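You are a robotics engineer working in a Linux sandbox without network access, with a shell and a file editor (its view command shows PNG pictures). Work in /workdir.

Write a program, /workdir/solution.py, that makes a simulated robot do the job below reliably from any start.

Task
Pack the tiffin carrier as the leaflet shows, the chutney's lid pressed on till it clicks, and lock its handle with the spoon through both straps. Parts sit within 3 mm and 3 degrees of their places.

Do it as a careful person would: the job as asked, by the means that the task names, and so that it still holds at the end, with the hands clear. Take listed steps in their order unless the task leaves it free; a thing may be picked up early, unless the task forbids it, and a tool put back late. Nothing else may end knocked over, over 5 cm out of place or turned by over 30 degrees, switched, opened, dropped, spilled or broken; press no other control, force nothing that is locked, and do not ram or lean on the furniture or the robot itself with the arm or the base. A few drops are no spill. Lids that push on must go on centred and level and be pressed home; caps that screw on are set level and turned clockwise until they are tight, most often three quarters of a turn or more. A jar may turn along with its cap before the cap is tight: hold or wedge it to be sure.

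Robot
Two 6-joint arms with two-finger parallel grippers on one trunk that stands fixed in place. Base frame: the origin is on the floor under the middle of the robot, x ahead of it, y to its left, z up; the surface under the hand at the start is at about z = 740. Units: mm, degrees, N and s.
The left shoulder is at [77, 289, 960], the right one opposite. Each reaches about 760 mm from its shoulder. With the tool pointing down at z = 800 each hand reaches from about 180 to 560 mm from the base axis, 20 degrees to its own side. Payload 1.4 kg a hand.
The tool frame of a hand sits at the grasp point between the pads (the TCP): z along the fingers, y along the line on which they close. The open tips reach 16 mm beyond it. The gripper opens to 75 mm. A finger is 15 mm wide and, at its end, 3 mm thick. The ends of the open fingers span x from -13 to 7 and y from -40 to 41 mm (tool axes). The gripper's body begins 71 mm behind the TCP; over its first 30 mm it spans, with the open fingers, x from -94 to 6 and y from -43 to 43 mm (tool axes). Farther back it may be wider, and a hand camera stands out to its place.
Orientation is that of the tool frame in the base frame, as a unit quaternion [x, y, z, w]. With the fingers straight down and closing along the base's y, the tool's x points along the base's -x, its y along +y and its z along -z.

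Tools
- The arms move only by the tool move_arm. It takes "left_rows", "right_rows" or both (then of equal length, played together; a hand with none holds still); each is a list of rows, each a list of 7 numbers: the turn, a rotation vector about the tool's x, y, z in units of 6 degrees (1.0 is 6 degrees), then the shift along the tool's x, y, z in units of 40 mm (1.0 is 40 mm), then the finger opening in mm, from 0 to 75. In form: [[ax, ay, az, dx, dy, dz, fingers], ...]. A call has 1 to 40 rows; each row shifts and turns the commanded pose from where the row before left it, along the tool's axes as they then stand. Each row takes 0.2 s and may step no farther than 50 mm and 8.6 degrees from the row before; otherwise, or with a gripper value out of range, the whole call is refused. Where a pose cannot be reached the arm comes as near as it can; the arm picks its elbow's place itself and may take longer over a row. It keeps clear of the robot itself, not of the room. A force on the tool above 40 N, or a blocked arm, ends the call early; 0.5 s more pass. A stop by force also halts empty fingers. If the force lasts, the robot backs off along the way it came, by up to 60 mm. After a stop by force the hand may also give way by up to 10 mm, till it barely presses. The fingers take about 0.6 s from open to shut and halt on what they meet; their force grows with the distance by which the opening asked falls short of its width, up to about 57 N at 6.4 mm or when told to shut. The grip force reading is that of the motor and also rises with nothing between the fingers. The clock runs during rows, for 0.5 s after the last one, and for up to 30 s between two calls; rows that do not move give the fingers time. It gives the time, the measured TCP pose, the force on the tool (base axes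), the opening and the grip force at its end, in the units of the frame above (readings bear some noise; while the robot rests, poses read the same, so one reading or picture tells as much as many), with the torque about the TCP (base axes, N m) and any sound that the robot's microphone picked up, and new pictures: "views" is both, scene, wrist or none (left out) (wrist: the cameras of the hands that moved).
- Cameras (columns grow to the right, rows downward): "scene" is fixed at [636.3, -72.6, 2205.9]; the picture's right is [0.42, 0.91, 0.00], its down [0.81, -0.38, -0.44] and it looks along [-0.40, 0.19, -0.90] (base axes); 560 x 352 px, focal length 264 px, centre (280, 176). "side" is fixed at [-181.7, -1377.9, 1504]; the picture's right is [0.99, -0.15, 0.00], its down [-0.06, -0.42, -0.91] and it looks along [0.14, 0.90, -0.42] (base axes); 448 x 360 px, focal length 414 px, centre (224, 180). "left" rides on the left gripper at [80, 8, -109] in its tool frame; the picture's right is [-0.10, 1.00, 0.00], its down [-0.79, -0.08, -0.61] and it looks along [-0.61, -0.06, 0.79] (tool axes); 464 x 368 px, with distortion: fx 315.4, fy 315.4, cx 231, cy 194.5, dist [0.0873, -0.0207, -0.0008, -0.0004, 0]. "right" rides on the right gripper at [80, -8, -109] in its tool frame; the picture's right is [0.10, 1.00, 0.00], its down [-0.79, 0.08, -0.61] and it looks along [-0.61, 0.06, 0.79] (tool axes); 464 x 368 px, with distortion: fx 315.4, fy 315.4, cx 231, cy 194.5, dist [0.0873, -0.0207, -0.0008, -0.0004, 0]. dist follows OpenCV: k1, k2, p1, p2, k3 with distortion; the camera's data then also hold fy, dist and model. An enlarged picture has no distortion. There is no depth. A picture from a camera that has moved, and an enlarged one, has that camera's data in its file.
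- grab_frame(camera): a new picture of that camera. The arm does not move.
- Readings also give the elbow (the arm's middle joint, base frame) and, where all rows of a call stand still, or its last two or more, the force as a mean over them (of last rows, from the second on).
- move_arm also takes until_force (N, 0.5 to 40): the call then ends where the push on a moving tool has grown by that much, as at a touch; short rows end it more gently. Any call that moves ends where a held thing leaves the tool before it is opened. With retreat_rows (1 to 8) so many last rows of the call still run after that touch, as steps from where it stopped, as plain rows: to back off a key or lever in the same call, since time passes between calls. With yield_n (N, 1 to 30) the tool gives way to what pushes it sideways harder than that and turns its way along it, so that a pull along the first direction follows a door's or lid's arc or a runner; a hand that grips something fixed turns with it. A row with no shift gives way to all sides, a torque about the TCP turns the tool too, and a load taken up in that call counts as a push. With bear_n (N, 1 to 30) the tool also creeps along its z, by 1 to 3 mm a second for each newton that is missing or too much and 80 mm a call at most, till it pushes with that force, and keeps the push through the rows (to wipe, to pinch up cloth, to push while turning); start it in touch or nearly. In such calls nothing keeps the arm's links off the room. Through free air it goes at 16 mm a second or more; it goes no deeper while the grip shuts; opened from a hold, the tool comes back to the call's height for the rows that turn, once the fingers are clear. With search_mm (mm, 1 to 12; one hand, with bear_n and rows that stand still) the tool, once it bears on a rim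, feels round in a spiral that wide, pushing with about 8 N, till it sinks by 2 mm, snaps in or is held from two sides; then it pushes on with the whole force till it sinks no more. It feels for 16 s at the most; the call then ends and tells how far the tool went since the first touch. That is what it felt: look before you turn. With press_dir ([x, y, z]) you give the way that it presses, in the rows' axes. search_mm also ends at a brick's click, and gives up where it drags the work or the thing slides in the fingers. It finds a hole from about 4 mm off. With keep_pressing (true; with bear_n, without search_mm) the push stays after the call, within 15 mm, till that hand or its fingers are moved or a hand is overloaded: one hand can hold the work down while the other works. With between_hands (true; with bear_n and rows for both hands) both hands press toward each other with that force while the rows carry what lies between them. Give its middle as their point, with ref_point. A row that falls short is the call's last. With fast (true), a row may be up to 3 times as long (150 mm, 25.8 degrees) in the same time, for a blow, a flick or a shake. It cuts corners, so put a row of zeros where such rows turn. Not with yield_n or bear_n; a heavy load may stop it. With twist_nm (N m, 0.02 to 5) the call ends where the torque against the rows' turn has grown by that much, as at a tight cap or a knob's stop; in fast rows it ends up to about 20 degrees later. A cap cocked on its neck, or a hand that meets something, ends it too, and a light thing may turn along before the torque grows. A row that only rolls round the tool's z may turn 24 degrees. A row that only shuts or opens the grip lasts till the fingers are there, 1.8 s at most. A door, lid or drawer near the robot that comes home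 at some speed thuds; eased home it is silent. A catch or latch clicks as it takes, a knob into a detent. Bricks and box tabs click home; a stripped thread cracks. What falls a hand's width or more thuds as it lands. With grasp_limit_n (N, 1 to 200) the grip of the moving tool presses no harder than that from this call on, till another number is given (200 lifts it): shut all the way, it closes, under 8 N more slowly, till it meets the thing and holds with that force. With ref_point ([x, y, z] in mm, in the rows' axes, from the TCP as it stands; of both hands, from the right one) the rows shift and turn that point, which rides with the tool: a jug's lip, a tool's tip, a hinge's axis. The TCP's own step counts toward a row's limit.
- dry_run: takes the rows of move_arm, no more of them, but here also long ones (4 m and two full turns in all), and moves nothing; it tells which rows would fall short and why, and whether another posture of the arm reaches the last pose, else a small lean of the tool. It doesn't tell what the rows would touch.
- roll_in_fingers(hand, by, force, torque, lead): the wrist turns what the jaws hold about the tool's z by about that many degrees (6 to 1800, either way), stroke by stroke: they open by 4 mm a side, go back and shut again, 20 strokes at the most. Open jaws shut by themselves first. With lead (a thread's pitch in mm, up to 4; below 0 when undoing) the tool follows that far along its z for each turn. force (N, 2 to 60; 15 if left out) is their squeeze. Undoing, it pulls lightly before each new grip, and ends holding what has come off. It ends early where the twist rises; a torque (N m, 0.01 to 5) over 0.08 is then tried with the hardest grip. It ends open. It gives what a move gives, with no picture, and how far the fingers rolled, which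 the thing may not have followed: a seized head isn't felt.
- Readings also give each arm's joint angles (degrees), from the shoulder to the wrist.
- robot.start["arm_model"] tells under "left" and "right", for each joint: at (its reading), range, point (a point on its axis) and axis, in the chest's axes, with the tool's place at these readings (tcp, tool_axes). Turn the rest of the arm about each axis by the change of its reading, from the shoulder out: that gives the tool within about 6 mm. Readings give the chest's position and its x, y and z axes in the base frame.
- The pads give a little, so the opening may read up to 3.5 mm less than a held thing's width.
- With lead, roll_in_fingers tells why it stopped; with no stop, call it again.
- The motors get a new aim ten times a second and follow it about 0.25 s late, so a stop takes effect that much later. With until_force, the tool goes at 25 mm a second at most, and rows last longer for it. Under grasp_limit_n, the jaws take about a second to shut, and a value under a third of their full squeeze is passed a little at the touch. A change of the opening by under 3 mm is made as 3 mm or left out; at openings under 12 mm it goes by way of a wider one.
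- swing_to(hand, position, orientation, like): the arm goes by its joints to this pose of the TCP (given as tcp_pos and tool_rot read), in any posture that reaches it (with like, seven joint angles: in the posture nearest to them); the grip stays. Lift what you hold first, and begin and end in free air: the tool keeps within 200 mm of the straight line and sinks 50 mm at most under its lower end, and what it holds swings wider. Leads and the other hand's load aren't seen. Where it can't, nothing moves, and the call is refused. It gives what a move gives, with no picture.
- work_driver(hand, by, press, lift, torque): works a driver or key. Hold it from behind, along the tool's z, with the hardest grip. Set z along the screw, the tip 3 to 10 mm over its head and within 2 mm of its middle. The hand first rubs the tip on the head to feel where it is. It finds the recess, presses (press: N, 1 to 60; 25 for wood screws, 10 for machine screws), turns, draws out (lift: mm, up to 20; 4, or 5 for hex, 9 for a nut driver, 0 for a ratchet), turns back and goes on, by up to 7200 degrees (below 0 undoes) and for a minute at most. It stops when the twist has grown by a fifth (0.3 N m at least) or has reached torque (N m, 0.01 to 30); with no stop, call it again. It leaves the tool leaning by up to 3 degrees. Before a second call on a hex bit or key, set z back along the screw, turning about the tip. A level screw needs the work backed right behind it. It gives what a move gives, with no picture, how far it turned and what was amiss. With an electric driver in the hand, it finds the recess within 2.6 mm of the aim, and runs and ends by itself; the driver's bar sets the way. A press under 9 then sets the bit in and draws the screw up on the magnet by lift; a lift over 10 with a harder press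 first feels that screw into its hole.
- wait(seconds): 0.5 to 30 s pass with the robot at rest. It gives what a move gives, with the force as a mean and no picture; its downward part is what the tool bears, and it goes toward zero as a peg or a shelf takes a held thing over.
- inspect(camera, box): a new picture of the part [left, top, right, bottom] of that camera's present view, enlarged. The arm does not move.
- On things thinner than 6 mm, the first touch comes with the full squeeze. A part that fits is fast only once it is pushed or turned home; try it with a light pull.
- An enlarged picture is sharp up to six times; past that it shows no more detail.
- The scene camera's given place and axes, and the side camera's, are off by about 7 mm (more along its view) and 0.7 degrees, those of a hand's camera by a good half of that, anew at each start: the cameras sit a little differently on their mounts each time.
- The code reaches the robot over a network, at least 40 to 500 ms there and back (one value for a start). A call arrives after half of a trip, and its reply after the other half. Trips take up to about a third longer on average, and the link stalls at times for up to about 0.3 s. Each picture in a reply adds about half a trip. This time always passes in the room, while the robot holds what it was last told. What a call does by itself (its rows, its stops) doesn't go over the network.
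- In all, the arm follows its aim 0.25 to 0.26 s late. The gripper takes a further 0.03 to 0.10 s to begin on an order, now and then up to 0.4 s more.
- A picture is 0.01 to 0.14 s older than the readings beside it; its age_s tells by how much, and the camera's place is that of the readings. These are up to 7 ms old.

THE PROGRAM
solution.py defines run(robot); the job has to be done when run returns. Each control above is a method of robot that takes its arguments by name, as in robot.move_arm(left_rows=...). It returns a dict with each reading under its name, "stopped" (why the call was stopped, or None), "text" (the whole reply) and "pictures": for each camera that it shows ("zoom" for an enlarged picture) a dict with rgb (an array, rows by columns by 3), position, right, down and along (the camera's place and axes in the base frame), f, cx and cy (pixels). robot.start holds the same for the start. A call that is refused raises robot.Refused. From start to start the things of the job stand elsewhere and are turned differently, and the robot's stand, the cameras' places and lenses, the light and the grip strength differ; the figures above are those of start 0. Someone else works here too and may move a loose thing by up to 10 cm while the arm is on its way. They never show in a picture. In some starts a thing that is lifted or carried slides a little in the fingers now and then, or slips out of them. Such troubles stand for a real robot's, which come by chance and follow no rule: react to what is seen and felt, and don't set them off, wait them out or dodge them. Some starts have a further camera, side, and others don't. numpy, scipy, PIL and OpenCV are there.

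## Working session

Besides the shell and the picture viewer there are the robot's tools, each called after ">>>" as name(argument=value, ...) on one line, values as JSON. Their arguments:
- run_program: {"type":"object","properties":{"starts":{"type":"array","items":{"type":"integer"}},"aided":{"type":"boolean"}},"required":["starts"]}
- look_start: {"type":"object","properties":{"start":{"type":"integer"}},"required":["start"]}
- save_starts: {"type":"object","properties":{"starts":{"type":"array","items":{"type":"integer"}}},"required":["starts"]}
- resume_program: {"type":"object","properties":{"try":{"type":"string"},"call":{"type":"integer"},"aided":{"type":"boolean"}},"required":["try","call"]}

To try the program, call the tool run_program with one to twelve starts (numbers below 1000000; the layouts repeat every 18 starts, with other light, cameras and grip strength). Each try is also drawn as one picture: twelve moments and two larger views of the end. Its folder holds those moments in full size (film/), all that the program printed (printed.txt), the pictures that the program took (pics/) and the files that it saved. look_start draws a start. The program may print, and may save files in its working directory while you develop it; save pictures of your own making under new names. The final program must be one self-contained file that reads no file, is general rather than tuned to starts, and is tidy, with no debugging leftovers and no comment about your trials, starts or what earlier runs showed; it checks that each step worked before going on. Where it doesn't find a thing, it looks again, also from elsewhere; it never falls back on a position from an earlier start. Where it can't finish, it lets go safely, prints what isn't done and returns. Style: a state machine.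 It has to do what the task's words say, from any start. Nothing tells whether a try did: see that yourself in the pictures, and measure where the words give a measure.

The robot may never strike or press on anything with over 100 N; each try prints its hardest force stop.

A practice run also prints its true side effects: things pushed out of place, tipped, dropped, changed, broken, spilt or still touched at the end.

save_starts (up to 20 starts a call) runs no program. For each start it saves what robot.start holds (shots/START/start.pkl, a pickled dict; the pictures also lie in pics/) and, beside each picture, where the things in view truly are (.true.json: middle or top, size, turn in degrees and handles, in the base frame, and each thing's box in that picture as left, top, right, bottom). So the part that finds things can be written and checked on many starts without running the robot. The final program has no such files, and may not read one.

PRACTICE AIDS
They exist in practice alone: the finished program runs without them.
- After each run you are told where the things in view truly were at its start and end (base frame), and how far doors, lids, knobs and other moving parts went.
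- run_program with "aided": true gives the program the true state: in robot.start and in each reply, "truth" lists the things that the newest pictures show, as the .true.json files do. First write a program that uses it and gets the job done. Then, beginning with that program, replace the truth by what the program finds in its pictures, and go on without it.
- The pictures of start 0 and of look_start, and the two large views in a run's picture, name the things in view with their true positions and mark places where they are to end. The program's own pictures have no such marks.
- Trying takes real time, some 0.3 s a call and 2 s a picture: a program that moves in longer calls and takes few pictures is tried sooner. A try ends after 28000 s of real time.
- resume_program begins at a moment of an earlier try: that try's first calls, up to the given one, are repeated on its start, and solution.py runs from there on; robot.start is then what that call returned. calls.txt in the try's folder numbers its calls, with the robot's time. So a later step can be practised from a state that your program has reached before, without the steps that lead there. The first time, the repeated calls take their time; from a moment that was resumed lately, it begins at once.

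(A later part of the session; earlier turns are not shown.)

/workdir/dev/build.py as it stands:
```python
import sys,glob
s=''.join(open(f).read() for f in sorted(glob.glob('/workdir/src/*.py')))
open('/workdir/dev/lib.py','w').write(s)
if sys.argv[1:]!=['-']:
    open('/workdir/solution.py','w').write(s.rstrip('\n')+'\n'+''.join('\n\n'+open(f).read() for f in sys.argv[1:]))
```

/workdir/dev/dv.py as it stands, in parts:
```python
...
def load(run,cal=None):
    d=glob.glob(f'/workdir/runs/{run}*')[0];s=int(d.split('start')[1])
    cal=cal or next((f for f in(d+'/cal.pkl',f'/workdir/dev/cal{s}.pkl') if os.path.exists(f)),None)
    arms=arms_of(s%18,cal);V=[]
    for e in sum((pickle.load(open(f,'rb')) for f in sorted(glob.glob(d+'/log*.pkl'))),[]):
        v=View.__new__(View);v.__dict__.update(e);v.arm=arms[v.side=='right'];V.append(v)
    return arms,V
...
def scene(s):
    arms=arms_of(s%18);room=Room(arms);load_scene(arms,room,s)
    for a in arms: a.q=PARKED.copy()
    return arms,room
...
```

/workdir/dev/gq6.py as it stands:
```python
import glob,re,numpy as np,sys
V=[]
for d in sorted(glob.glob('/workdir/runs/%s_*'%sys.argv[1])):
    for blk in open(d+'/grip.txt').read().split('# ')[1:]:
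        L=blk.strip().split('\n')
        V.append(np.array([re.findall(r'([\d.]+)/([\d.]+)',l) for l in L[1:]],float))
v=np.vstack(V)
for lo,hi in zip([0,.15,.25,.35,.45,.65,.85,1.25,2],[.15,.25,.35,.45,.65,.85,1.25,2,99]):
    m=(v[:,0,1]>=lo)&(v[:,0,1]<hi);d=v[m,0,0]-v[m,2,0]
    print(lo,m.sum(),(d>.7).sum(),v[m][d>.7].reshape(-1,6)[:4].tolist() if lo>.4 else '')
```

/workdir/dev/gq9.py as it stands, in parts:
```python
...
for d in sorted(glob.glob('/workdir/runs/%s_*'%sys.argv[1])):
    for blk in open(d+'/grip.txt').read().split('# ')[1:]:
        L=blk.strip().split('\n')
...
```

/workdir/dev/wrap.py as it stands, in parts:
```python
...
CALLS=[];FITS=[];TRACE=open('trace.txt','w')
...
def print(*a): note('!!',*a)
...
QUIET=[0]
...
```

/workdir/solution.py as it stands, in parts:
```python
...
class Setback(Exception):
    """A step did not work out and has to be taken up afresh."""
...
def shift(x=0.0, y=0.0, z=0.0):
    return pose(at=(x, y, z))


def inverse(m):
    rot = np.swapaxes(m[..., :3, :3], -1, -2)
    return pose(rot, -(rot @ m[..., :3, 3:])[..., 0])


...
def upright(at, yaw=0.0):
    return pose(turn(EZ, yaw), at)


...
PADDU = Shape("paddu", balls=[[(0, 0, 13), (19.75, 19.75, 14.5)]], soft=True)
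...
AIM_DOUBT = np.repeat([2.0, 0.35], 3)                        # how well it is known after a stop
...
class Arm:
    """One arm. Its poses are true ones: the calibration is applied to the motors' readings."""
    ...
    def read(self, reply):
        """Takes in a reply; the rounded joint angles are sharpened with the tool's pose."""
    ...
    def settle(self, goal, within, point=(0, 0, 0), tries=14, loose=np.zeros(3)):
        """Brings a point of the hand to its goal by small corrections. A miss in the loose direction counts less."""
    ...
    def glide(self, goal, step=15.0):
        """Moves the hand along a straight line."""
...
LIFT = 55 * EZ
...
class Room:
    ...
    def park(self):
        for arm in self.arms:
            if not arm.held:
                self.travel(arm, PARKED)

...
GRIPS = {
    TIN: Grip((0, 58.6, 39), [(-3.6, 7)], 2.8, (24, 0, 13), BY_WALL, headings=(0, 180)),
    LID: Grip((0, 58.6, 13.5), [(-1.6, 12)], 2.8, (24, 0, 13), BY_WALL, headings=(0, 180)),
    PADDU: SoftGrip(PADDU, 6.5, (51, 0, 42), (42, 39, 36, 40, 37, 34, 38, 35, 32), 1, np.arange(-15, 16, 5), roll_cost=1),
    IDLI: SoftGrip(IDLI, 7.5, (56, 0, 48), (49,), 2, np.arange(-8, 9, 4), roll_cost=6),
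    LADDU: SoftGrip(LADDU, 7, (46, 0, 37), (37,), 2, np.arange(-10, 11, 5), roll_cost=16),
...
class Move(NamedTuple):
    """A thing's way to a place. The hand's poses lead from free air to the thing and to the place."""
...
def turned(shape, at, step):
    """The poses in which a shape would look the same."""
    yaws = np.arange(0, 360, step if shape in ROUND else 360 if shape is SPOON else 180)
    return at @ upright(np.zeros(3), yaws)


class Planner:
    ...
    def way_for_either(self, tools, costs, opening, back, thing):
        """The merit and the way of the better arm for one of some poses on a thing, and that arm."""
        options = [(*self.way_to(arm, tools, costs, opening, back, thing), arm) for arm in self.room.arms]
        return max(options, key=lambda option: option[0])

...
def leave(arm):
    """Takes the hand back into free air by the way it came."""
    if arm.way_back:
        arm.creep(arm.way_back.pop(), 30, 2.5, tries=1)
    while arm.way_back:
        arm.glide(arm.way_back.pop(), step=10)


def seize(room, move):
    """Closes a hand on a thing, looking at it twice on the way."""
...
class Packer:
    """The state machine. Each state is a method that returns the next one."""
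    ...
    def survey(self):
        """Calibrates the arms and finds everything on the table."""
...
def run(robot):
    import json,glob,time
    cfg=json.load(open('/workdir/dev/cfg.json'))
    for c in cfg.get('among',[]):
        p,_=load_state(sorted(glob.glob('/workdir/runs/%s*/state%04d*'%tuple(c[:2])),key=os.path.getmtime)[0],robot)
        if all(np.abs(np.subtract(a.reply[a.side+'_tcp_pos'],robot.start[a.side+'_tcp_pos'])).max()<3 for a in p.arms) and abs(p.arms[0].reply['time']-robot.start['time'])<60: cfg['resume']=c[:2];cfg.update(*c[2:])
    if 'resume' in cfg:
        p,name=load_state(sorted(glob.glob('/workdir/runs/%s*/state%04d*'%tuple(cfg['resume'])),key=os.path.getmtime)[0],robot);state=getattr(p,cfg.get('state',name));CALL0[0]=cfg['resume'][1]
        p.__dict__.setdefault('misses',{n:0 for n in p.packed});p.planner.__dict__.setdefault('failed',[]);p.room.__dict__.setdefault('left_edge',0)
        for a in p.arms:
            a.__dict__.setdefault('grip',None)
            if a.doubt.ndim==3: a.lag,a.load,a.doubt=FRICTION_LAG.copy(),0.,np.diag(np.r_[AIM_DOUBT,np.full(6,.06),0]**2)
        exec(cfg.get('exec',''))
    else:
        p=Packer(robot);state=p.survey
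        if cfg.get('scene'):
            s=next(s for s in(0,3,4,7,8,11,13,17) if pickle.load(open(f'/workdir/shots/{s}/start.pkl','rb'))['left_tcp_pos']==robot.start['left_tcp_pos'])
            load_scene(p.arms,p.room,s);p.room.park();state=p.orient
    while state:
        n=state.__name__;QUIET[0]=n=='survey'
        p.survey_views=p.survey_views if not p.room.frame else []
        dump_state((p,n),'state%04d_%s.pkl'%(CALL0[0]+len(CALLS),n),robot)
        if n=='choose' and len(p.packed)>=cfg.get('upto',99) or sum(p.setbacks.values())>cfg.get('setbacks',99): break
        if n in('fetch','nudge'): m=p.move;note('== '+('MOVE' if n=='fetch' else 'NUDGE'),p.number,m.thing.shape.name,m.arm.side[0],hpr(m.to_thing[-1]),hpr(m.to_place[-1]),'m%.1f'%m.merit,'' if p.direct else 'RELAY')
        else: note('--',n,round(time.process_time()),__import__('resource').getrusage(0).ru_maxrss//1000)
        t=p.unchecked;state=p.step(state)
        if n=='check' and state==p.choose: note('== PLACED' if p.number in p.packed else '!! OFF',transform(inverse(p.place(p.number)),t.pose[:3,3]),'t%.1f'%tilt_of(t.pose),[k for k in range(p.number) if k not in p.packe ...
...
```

```bash
cd /workdir && cat > dev/gq10.py <<'E'
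import pickle,sys,glob
C=pickle.load(open(glob.glob('/workdir/runs/%s*'%sys.argv[1])[0]+'/calls.pkl','rb'))
out=[]
for i in range(int(sys.argv[2]),int(sys.argv[3])):
    n,k,o=C[i]
    if n!='move_arm': continue
    s='left' if 'left_rows' in k else 'right'
    if o[s+'_gripper_width']<41: out.append('%d[%g%s %.1fs]%.1f/%.1f%s'%(i+1,k[s+'_rows'][-1][-1],',%d'%k['grasp_limit_n'] if 'grasp_limit_n' in k else '',o['time']-C[i-1][2]['time'],o[s+'_gripper_width'],o[s+'_finger_force'],'!'*bool(o['stopped'])) if 'grasp_limit_n' in k else '%.1f/%.1f%s'%(o[s+'_gripper_width'],o[s+'_finger_force'],'!'*bool(o['stopped'])))
    elif out: print(' '.join(out));out=[]
E
python3 dev/gq10.py 056_start97 178 430; echo; python3 dev/gq10.py 056_start100 170 263; ls runs/056_start97 | head -20; grep -h "MOVE\|NUDGE" runs/056_start97/trace.txt | grep paddu | cut -c1-150;  grep -h "MOVE\|NUDGE" runs/056_start100/trace.txt | grep paddu | cut -c1-150; python3 -c "
import json
for s in (7,10):
    import glob
    d=json.load(open(glob.glob('/workdir/shots/%d/pics/*scene.true.json'%s)[0]))
    print([t for t in (d if isinstance(d,list) else d.get('things',d)) if 'paddu' in str(t)])
"
```

```text
188[39,200 1.8s]38.9/0.4 189[36,200 2.4s]36.4/0.1 190[40,200 1.8s]39.6/0.1 191[37,200 1.9s]36.4/0.1 192[34,200 1.8s]32.4/4.1 193[0,1 1.8s]32.4/4.2 32.4/4.3 32.4/4.6 32.4/4.1 32.4/4.1 32.4/4.7 32.4/4.0 32.4/4.4 32.4/3.8 32.4/4.7 32.4/4.5 32.4/4.4 32.4/4.3 32.4/4.1 32.4/3.9 32.4/4.1
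236[39,200 1.7s]38.9/0.0 237[36,200 1.7s]34.6/3.5! 238[36,200 1.8s]34.6/3.4 239[0,1 1.8s]34.6/3.4 34.6/2.4 34.6/3.3 34.6/2.8 34.6/2.7 34.6/3.0 34.6/3.7 34.6/2.7 34.6/3.0 34.6/3.1 34.6/3.0 34.6/3.0 34.6/2.5 34.6/3.3 34.6/2.4 34.6/3.1 34.6/3.0 34.6/3.2 34.6/2.9
288[39,200 1.7s]38.9/0.0 289[36,200 1.7s]34.9/2.4! 290[36,200 1.7s]34.9/2.1 291[0,1 1.9s]34.9/1.8 34.9/2.4 34.9/2.6 34.9/2.9 34.9/2.9 34.9/3.0
316[39,200 1.8s]38.9/0.0 317[36,200 2.4s]35.3/2.9 318[0,1 1.8s]35.3/2.6 35.3/2.5 35.3/2.4 35.3/2.6 35.3/2.1 35.3/2.7 35.3/2.1 35.3/2.7 35.3/2.3 35.3/1.9 35.3/2.6 35.3/2.1 35.3/2.6 35.3/2.8 35.3/2.7 35.3/2.6 35.3/2.7 35.3/2.7 35.3/2.5 35.3/2.1 35.3/3.1 35.3/3.1 35.3/2.9
364[39,200 1.7s]38.9/0.7 365[36,200 1.9s]34.6/4.4 366[0,1 1.8s]34.6/4.5 34.6/4.4 34.6/4.5 34.6/5.2 34.6/4.5 34.6/4.3 34.6/4.7 34.6/4.6 34.6/4.2 34.6/4.6 34.6/4.4 34.6/4.6 34.6/4.4 34.6/4.5
399[39,200 1.8s]38.9/0.2 400[36,200 1.8s]36.4/0.1 401[40,200 1.8s]40.3/0.1 402[37,200 1.7s]37.4/0.1 403[34,200 1.9s]32.8/3.4 404[0,1 1.8s]32.8/3.5 32.8/3.6 32.8/3.8 32.8/3.5 32.8/3.3 32.8/4.4 32.8/3.6
32.8/3.6 32.8/3.7 32.8/4.1 32.8/3.5 32.8/3.4 32.8/3.3 32.8/3.6 32.8/3.8 32.8/3.1 32.8/3.7

182[39,200 1.9s]38.6/0.1 183[36,200 1.2s]35.4/1.1! 184[36,200 1.8s]35.4/1.9 185[0,1 1.9s]35.4/2.0 35.4/1.6 35.4/1.8 35.4/1.6 35.4/1.8 35.4/1.6 35.4/2.0 35.4/2.1 35.4/2.2 35.4/2.2 35.4/1.9 35.4/1.7 35.4/1.7 35.4/2.0 35.4/1.9
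226[39,200 1.9s]39.1/0.2 227[36,200 1.9s]35.7/0.3 228[40,200 1.8s]39.7/0.1 229[37,200 1.8s]36.8/0.9 230[34,200 1.9s]34.5/0.8 231[38,200 1.8s]38.6/0.1 232[35,200 1.8s]35.4/0.2 233[32,200 1.3s]31.3/2.4! 234[32,200 1.8s]31.3/1.8 235[0,1 1.9s]31.3/2.2 31.3/2.2 31.3/2.1 31.3/2.5 31.3/2.5 31.3/2.2 31.3/2.2 31.3/1.9 31.3/1.8 31.3/2.0 31.3/2.1 31.3/2.0 31.3/2.3 31.3/1.7 31.3/1.9
calls.pkl
calls.txt
film
film.png
fits.pkl
log000.pkl
log001.pkl
log002.pkl
log003.pkl
log004.pkl
log005.pkl
log006.pkl
log007.pkl
log008.pkl
log009.pkl
log010.pkl
log011.pkl
log012.pkl
log013.pkl
log014.pkl
178 == MOVE 2 paddu l 40,-5,-10 -73,-5,-10 m-10.6 
223 == MOVE 4 paddu l -140,10,5 77,10,5 m-11.7 
273 == NUDGE 4 paddu l -103,15,-5 -103,15,-5 m-15.6 
307 == MOVE 1 paddu l 50,-15,5 -108,-15,5 m-2.8 
355 == MOVE 3 paddu r 90,10,0 55,10,0 m-0.2 RELAY
386 == MOVE 3 paddu l -105,25,10 -43,25,10 m-5.4 
170 == MOVE 1 paddu l -130,0,10 -17,0,10 m-5.1 
213 == MOVE 2 paddu l -20,-10,-5 33,-10,-5 m-4.2 
263 == MOVE 3 paddu l -20,25,10 33,25,10 m-5.7 
312 == MOVE 4 paddu r 0,15,0 50,15,0 m-0.2 RELAY
347 == MOVE 4 paddu l 40,25,-10 -32,25,-10 m-5.2 
385 == MOVE 4 paddu l -10,25,-10 -32,25,-10 m-5.3 
418 == MOVE 4 paddu l -60,25,-10 -32,25,-10 m-5.1 
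[{'name': 'fried paddu dumpling', 'centre': [230.0, 0.0, 757.0], 'size': [40.0, 38.0, 26.0], 'yaw': -88.0, 'tilt': 0, 'foot_top_z': [744.0, 770.0], 'box': [169, 92, 176, 98]}, {'name': 'fried paddu dumpling', 'centre': [313.0, 43.0, 757.0], 'size': [40.0, 38.0, 26.0], 'yaw': -19.0, 'tilt': 0, 'foot_top_z': [744.0, 770.0], 'box': [153, 97, 160, 102]}, {'name': 'fried paddu dumpling', 'centre': [235.0, -97.0, 757.0], 'size': [40.0, 38.0, 26.0], 'yaw': 109.0, 'tilt': 0, 'foot_top_z': [744.0, 770.0]}, {'name': 'fried paddu dumpling', 'centre': [329.0, -88.0, 757.0], 'size': [40.0, 38.0, 26.0], 'yaw': -63.0, 'tilt': 0, 'foot_top_z': [744.0, 770.0], 'box': [154, 85, 161, 91]}]
[{'name': 'fried paddu dumpling', 'centre': [292.0, -62.0, 757.0], 'size': [40.0, 38.0, 26.0], 'yaw': -86.0, 'tilt': 0, 'foot_top_z': [744.0, 770.0], 'box': [383, 248, 393, 258]}, {'name': 'fried paddu dumpling', 'centre': [365.0, -18.0, 757.0], 'size': [40.0, 38.0, 26.0], 'yaw': 37.0, 'tilt': 0, 'foot_top_z': [744.0, 770.0], 'box': [393, 232, 403, 242]}, {'name': 'fried paddu dumpling', 'centre': [565.0, -267.0, 753.0], 'size': [40.0, 38.0, 26.0], 'yaw': -147.0, 'tilt': 0, 'foot_top_z': [740.0, 766.0], 'box': [470, 270, 481, 281]}, {'name': 'fried paddu dumpling', 'centre': [544.0, 57.0, 753.0], 'size': [40.0, 38.0, 26.0], 'yaw': 11.0, 'tilt': 0, 'foot_top_z': [740.0, 766.0], 'box': [421, 203, 430, 212]}]
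```

```bash
cd /workdir && python3 dev/gq6.py 052 | cut -c1-200; sed -n 95,271p src/c_arm.py
```

```text
0 291 288 
0.15 31 28 
0.25 21 17 
0.35 25 17 
0.45 51 33 [[36.4, 0.6, 32.8, 3.7, 32.8, 4.0], [36.2, 0.6, 32.6, 3.6, 32.6, 3.7], [35.8, 0.5, 31.5, 4.8, 31.5, 5.4], [35.8, 0.5, 31.7, 4.4, 31.7, 3.8]]
0.65 50 18 [[37.1, 0.7, 30.2, 8.1, 31.1, 5.5], [35.8, 0.7, 33.7, 2.5, 33.7, 2.0], [35.8, 0.8, 31.7, 4.8, 31.7, 4.4], [35.8, 0.7, 31.1, 5.3, 31.1, 5.2]]
0.85 97 5 [[36.2, 0.9, 31.9, 4.4, 31.9, 4.3], [36.0, 1.2, 31.9, 4.6, 31.9, 4.2], [36.0, 1.1, 31.9, 4.8, 31.9, 4.4], [35.2, 0.9, 31.8, 3.4, 31.8, 2.7]]
1.25 129 2 [[36.0, 1.4, 32.0, 5.0, 32.0, 4.0], [35.6, 1.3, 31.1, 5.1, 31.1, 4.9]]
2 259 1 [[37.1, 8.2, 30.8, 4.5, 31.3, 6.1]]
        self.mount = self.read_mount.copy()
        self.offsets, self.base_error, self.flex = np.zeros(6), np.zeros(6), FLEX.copy()
        self.play, self.levelling = np.zeros(6), np.eye(4)
        self.aim, self.lag, self.load = self.q.copy(), FRICTION_LAG.copy(), 0.0
        self.doubt = np.diag(np.r_[AIM_DOUBT, np.full(6, 0.06), 0] ** 2)
        self.opening, self.way_back, self.trail = 75.0, [], []
        self.twin, self.held, self.grip, self.grasp = None, None, None, None
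        self.read(robot.start)
        self.first_view = View(self, robot.start["pictures"][side])

    # Readings

    def read(self, reply):
        """Takes in a reply; the rounded joint angles are sharpened with the tool's pose."""
        q = np.array(reply[self.side + "_joint angles"])[JOINTS]
        rot = Rotation.from_quat(reply[self.side + "_tool_rot"]).as_matrix()
        tool = pose(rot, reply[self.side + "_tcp_pos"])
        weights = np.array([0.3, 0.3, 0.3, 0.6, 0.6, 0.6])
        jac = self.chain.jacobian(q, tool[:3, 3]) * weights[:, None]
        miss = twist_between(self.chain.forward(q), tool) * weights
        q = q + np.linalg.solve(jac.T @ jac + np.eye(6), jac.T @ miss)
        self.play = np.clip(self.play - (q - self.q), -GEAR_PLAY, GEAR_PLAY)
        self.q = q
        self.width, self.reply = reply[self.side + "_gripper_width"], reply

    def link_angles(self, q, play=0.0):
        """The true angles behind the motors' readings."""
        torques = self.chain.weight_torques(q)
        base = np.linalg.solve(self.chain.jacobian(q, self.chain.points[0]), self.base_error)
        base /= np.maximum(1, np.abs(base).max(-1, keepdims=True) / MOST_BASE_ERROR)
        return q + self.offsets + base + self.flex * torques + DROOP * np.tanh(torques / 0.02) + play

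    def pose_at(self, q, play=0.0):
        return self.levelling @ self.chain.forward(self.link_angles(q, play))

    @property
    def pose(self):
        return self.pose_at(self.q, self.play)

    def margin(self, q):
        """Degrees left to the nearest end of a motor's or a link's range, or to a nearly straight elbow."""
        angles, (low, high) = np.array([q, self.link_angles(q)]), self.chain.limits.T
        room = np.minimum(angles - low, high - angles).min((0, -1))
        return np.nan_to_num(np.minimum(room, (q[..., 2] - 32) / 2), nan=-99)

    def joints_for(self, tool, rounds=5):
        links = self.chain.backward(inverse(self.levelling) @ tool)
        q = links - self.offsets
        for _ in range(rounds):
            q = q + links - self.link_angles(q)
        return q

    # Motion

    def send(self, aims, **options):
        """Plays joint aims as rows of move_arm."""
        tools = self.chain.forward(np.vstack([self.aim, aims]))
        steps = inverse(tools[:-1]) @ tools[1:]
        rows = np.c_[to_rotvec(steps[:, :3, :3]) / 6, steps[:, :3, 3] / 40,
                     np.full(len(steps), self.opening)]
        for first in range(0, len(rows), 40):
            chunk = {self.side + "_rows": rows[first:first + 40].tolist()}
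            leaning = "leant on" in self.reply["text"]
            self.read(self.robot.move_arm(**chunk, **options))
            self.twin.read(self.reply)
            self.aim = aims[first:first + 40][-1].copy()
            if self.reply["stopped"] or "out of reach" in self.reply["text"]:
                for arm in (self, self.twin):
                    arm.aim = arm.q.copy()
                    arm.doubt[:6, :6] += np.diag(AIM_DOUBT**2)
                raise Setback("the %s arm was stopped: %s" % (self.side, self.reply["stopped"] or "out of reach"))
            if "leant on" in self.reply["text"] and not leaning:
                raise Setback("the %s arm touches something" % self.side)
            if self.held and not self.grip.holds(self):
                raise Setback("the %s has slipped out of the fingers" % self.held.shape.name)

    def sag(self, q):
        """Degrees by which each joint gives way for a newton of load."""
        return np.degrees(self.chain.jacobian(q, self.chain.forward(q)[:3, 3])[2]) / 1000 / STIFFNESS

    def jitter(self):
        """Covariance of where the joints come to rest after a move."""
        by_aim = np.linalg.inv(self.chain.jacobian(self.q, self.chain.forward(self.q)[:3, 3])) * AIM_JITTER
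        return by_aim @ by_aim.T + 0.08**2 * np.eye(6)

    def follow(self, path):
        """Moves through joint angles, aiming ahead of each moving joint by its friction lag."""
        start = self.q
        moves = np.diff(np.vstack([start, path]), axis=0)
        ways = np.sign(moves) * (np.abs(moves).sum(0) > 0.03)
        lags = self.lag + LOADED_LAG * np.abs(self.chain.weight_torques(path))
        aims = np.clip(path + ways * lags + self.load * self.sag(path[-1]), *(self.chain.limits + [1, -1]).T)
        aims = in_rows(self.chain, np.vstack([self.aim, aims]))
        self.send(np.vstack([aims, aims[-1] + 0.003, aims[-1]]))
        self.learn(ways[-1], lags[-1], self.q - start)
        self.play = np.where(np.abs(moves[-1]) > 2 * GEAR_PLAY, -GEAR_PLAY * ways[-1], self.play)

    def learn(self, ways, lags, moved):
        """Kalman update, from the joints that were to move, of the commanded pose (which the robot
        does not tell), of the friction lags and of the load."""
        used, sag, jitter = np.flatnonzero(ways), self.sag(self.q), self.jitter()
        by_aim = np.linalg.inv(self.chain.jacobian(self.q, np.array([400, 0, 800])))
        effect = np.c_[by_aim, np.diag(ways), sag]
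        self.doubt += np.diag(np.r_[AIM_DOUBT / 35, np.full(6, 0.002), 0] ** 2)
        spread = effect @ self.doubt @ effect.T + jitter
        usual = np.sqrt(np.diag(spread))
        surprise = self.aim - self.q - self.load * sag - ways * (lags - 0.5 * usual * (np.abs(moved) < 0.04))
        if not self.way_back and length((surprise / usual)[used]) > 6:
            self.aim = self.aim - surprise
            self.doubt[:6, :6] += np.diag(AIM_DOUBT**2)
            return
        gain = self.doubt @ effect[used].T @ np.linalg.inv(spread[np.ix_(used, used)])
        change = gain @ np.clip(surprise, -2 * usual, 2 * usual)[used]
        self.doubt -= gain @ effect[used] @ self.doubt
        self.aim, self.lag, self.load = self.aim - by_aim @ change[:6], self.lag + change[6:12], self.load + change[12]

    def correction(self, miss, point, weights):
        """The joint step against a miss that moves only those joints which are worth their jitter."""
        links, jitter = self.link_angles(self.q), self.jitter()
        gearing = (self.link_angles(self.q + np.eye(6)) - links).T
        jac = weights @ self.chain.jacobian(links, transform(self.pose, point)) @ gearing
        best, step = np.inf, np.zeros(6)
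        for used in grid(*[(0, 1)] * 6)[1:]:
            part = jac * used
            trial = np.linalg.solve(part.T @ part + 1e-3 * np.eye(6), part.T @ miss)
            cost = np.sum((miss - part @ trial) ** 2) + 0.5 * np.trace(part @ jitter @ part.T)
            if cost < best:
                best, step = cost, trial
        return step + np.where(step != 0, self.play + GEAR_PLAY * np.sign(step), 0)

    def settle(self, goal, within, point=(0, 0, 0), tries=14, loose=np.zeros(3)):
        """Brings a point of the hand to its goal by small corrections. A miss in the loose direction counts less."""
        ref, weights = pose(at=point), np.diag([1, 1, 1, 1.2, 1.2, 1.2])
        weights[:3, :3] -= 0.6 * np.outer(loose, loose)
        for attempt in range(tries):
            miss = weights @ twist_between(self.pose @ ref, goal @ ref)
            if max(length(miss[:3]), 0.7 * length(miss[3:])) < within * (1 + 0.04 * attempt):
                break
            self.follow((self.q + self.correction(miss, point, weights))[None])

    def glide(self, goal, step=15.0):
        """Moves the hand along a straight line."""
        start = self.pose
        twist = twist_between(start, goal)
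        count = int(max(length(twist[:3]) / step, length(twist[3:]) / 4)) + 1
        path = self.joints_for(nudged(start, np.linspace(0, 1, count + 1)[1:, None] * twist))
        if self.margin(path).min() < -4:
            raise Setback("the %s arm cannot reach there" % self.side)
        travel = path[-1] - self.q - self.play
        still = np.abs(path - self.q - self.play).max(0) < 0.12
        self.follow(np.where(still, self.q, path + GEAR_PLAY * np.sign(travel)))

    def creep(self, goal, stride, within, point=(0, 0, 0), tries=3):
        """Moves a point of the hand along a straight line, bringing it back into line after each
        stride. False if something bars the way."""
        travel = (goal - self.pose)[:3, 3]
        way = travel / max(length(travel), 8)
        for share in np.linspace(1, 0, int(length(travel) / stride) + 2)[1:]:
            stop = shift(*-share * travel) @ goal
            self.glide(stop, step=5)
            reached = self.pose
            self.settle(stop, within, point, tries, way)
            if min(transform(stop - [reached, self.pose], point) @ way) > 4:
                return False
        return True

    def swing(self, *postures, step=5.0):
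        """Moves along straight lines in joint space."""
        self.follow(joint_path([self.q, *postures], step)[1:])

    def bear(self, rest, point, force):
        """From joint angles at which a point of the hand touches something, winds up the joints'
        springs so that the point pushes with a force."""
        jac = self.chain.jacobian(self.link_angles(rest), transform(self.pose_at(rest), point))
        aim = rest + np.degrees(jac[:3]).T @ force / 1000 / STIFFNESS
        self.send(in_rows(self.chain, np.linspace(self.aim, aim, 6)[[0, 1, 2, 3, 4, 5, 5, 5]]))
```

```bash
cd /workdir && cat > dev/x4.py <<'E'
def run(robot):
    p=Packer(robot);QUIET[0]=1;p.survey();QUIET[0]=0
    f=open('grip.txt','w')
    rng=np.random.default_rng(1)
    s=int(abs(robot.start['left_tcp_pos'][0]*10))
    T=[t for t in robot.start['truth'] if 'paddu' in t['name']]
    old=Arm.fingers
    def F(arm): return arm.reply[arm.side+'_finger_force']
    def go(arm,op,lim=200):
        n=len(CALLS);old(arm,op,lim)
        return '%g>%.1f/%.1f%s'%(op,arm.width,F(arm),'!'*(len(CALLS)-n-1))
    def felt(arm):
        v=[F(arm)]
        while len(v)<3 and .45<np.mean(v)<1.6:
            arm.read(robot.wait(seconds=.5));v.append(F(arm))
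        return np.mean(v)
    def close(arm,m):
        out=[]
        if m=='A': go(arm,43)
        else:
            for a in range(37 if m=='D' else 38,30,-1):
                for o in ((4,) if m=='B' else (6,3)): go(arm,a+o)
                out.append(go(arm,a));v=felt(arm);out[-1]+='(%.1f)'%v
                if v>1.0: break
        out.append(go(arm,0,1))
        return out
    M=[0]
    def fingers(arm,op,lim=200):
        if (op,lim)!=(42,200): return old(arm,op,lim)
        m,t=M[0];home=arm.pose;c=t.middle
        f.write('# %s %s\n'%(m,c.round()))
        for k in range(30):
            out=close(arm,m)
            f.write(' '.join(out)+'\n');f.flush()
            if arm.width<20: break
            go(arm,51)
            goal=shift(*c)@upright(np.zeros(3),rng.uniform(-18,18))@shift(*-c)@home
            arm.glide(goal);arm.settle(goal,1.3,tries=2)
        arm.doubt[:6,:6]+=np.diag(AIM_DOUBT**2);raise Setback('done')
    Arm.fingers=fingers
    for i,t in enumerate([t for t in p.room.things if t.shape is PADDU]):
        M[0]=('ABCD'[(s+i)%4],t)
        g=GRIPS[t.shape];tools=turned(t.shape,t.pose,20)@g.grasps[:,None]
        _,way,arm=p.planner.way_for_either(tools,g.costs[:,None],g.approach,LIFT,t)
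        if not way: continue
        try: seize(p.room,Move(arm,t,g,g.approach,inverse(t.pose)@way[-1],way,way,0))
        except Setback as e: print(e)
        arm.fingers(g.approach)
        with suppress(Setback): leave(arm);p.room.park()
    o=robot.grab_frame(camera='scene')
    open('truth.txt','w').write(repr(T)+'\n'+repr([t for t in o['truth'] if 'paddu' in t['name']]))
E
python3 dev/build.py dev/util.py dev/x4.py dev/wrap.py && python3 -m py_compile solution.py && echo ok
```

```text
ok
```

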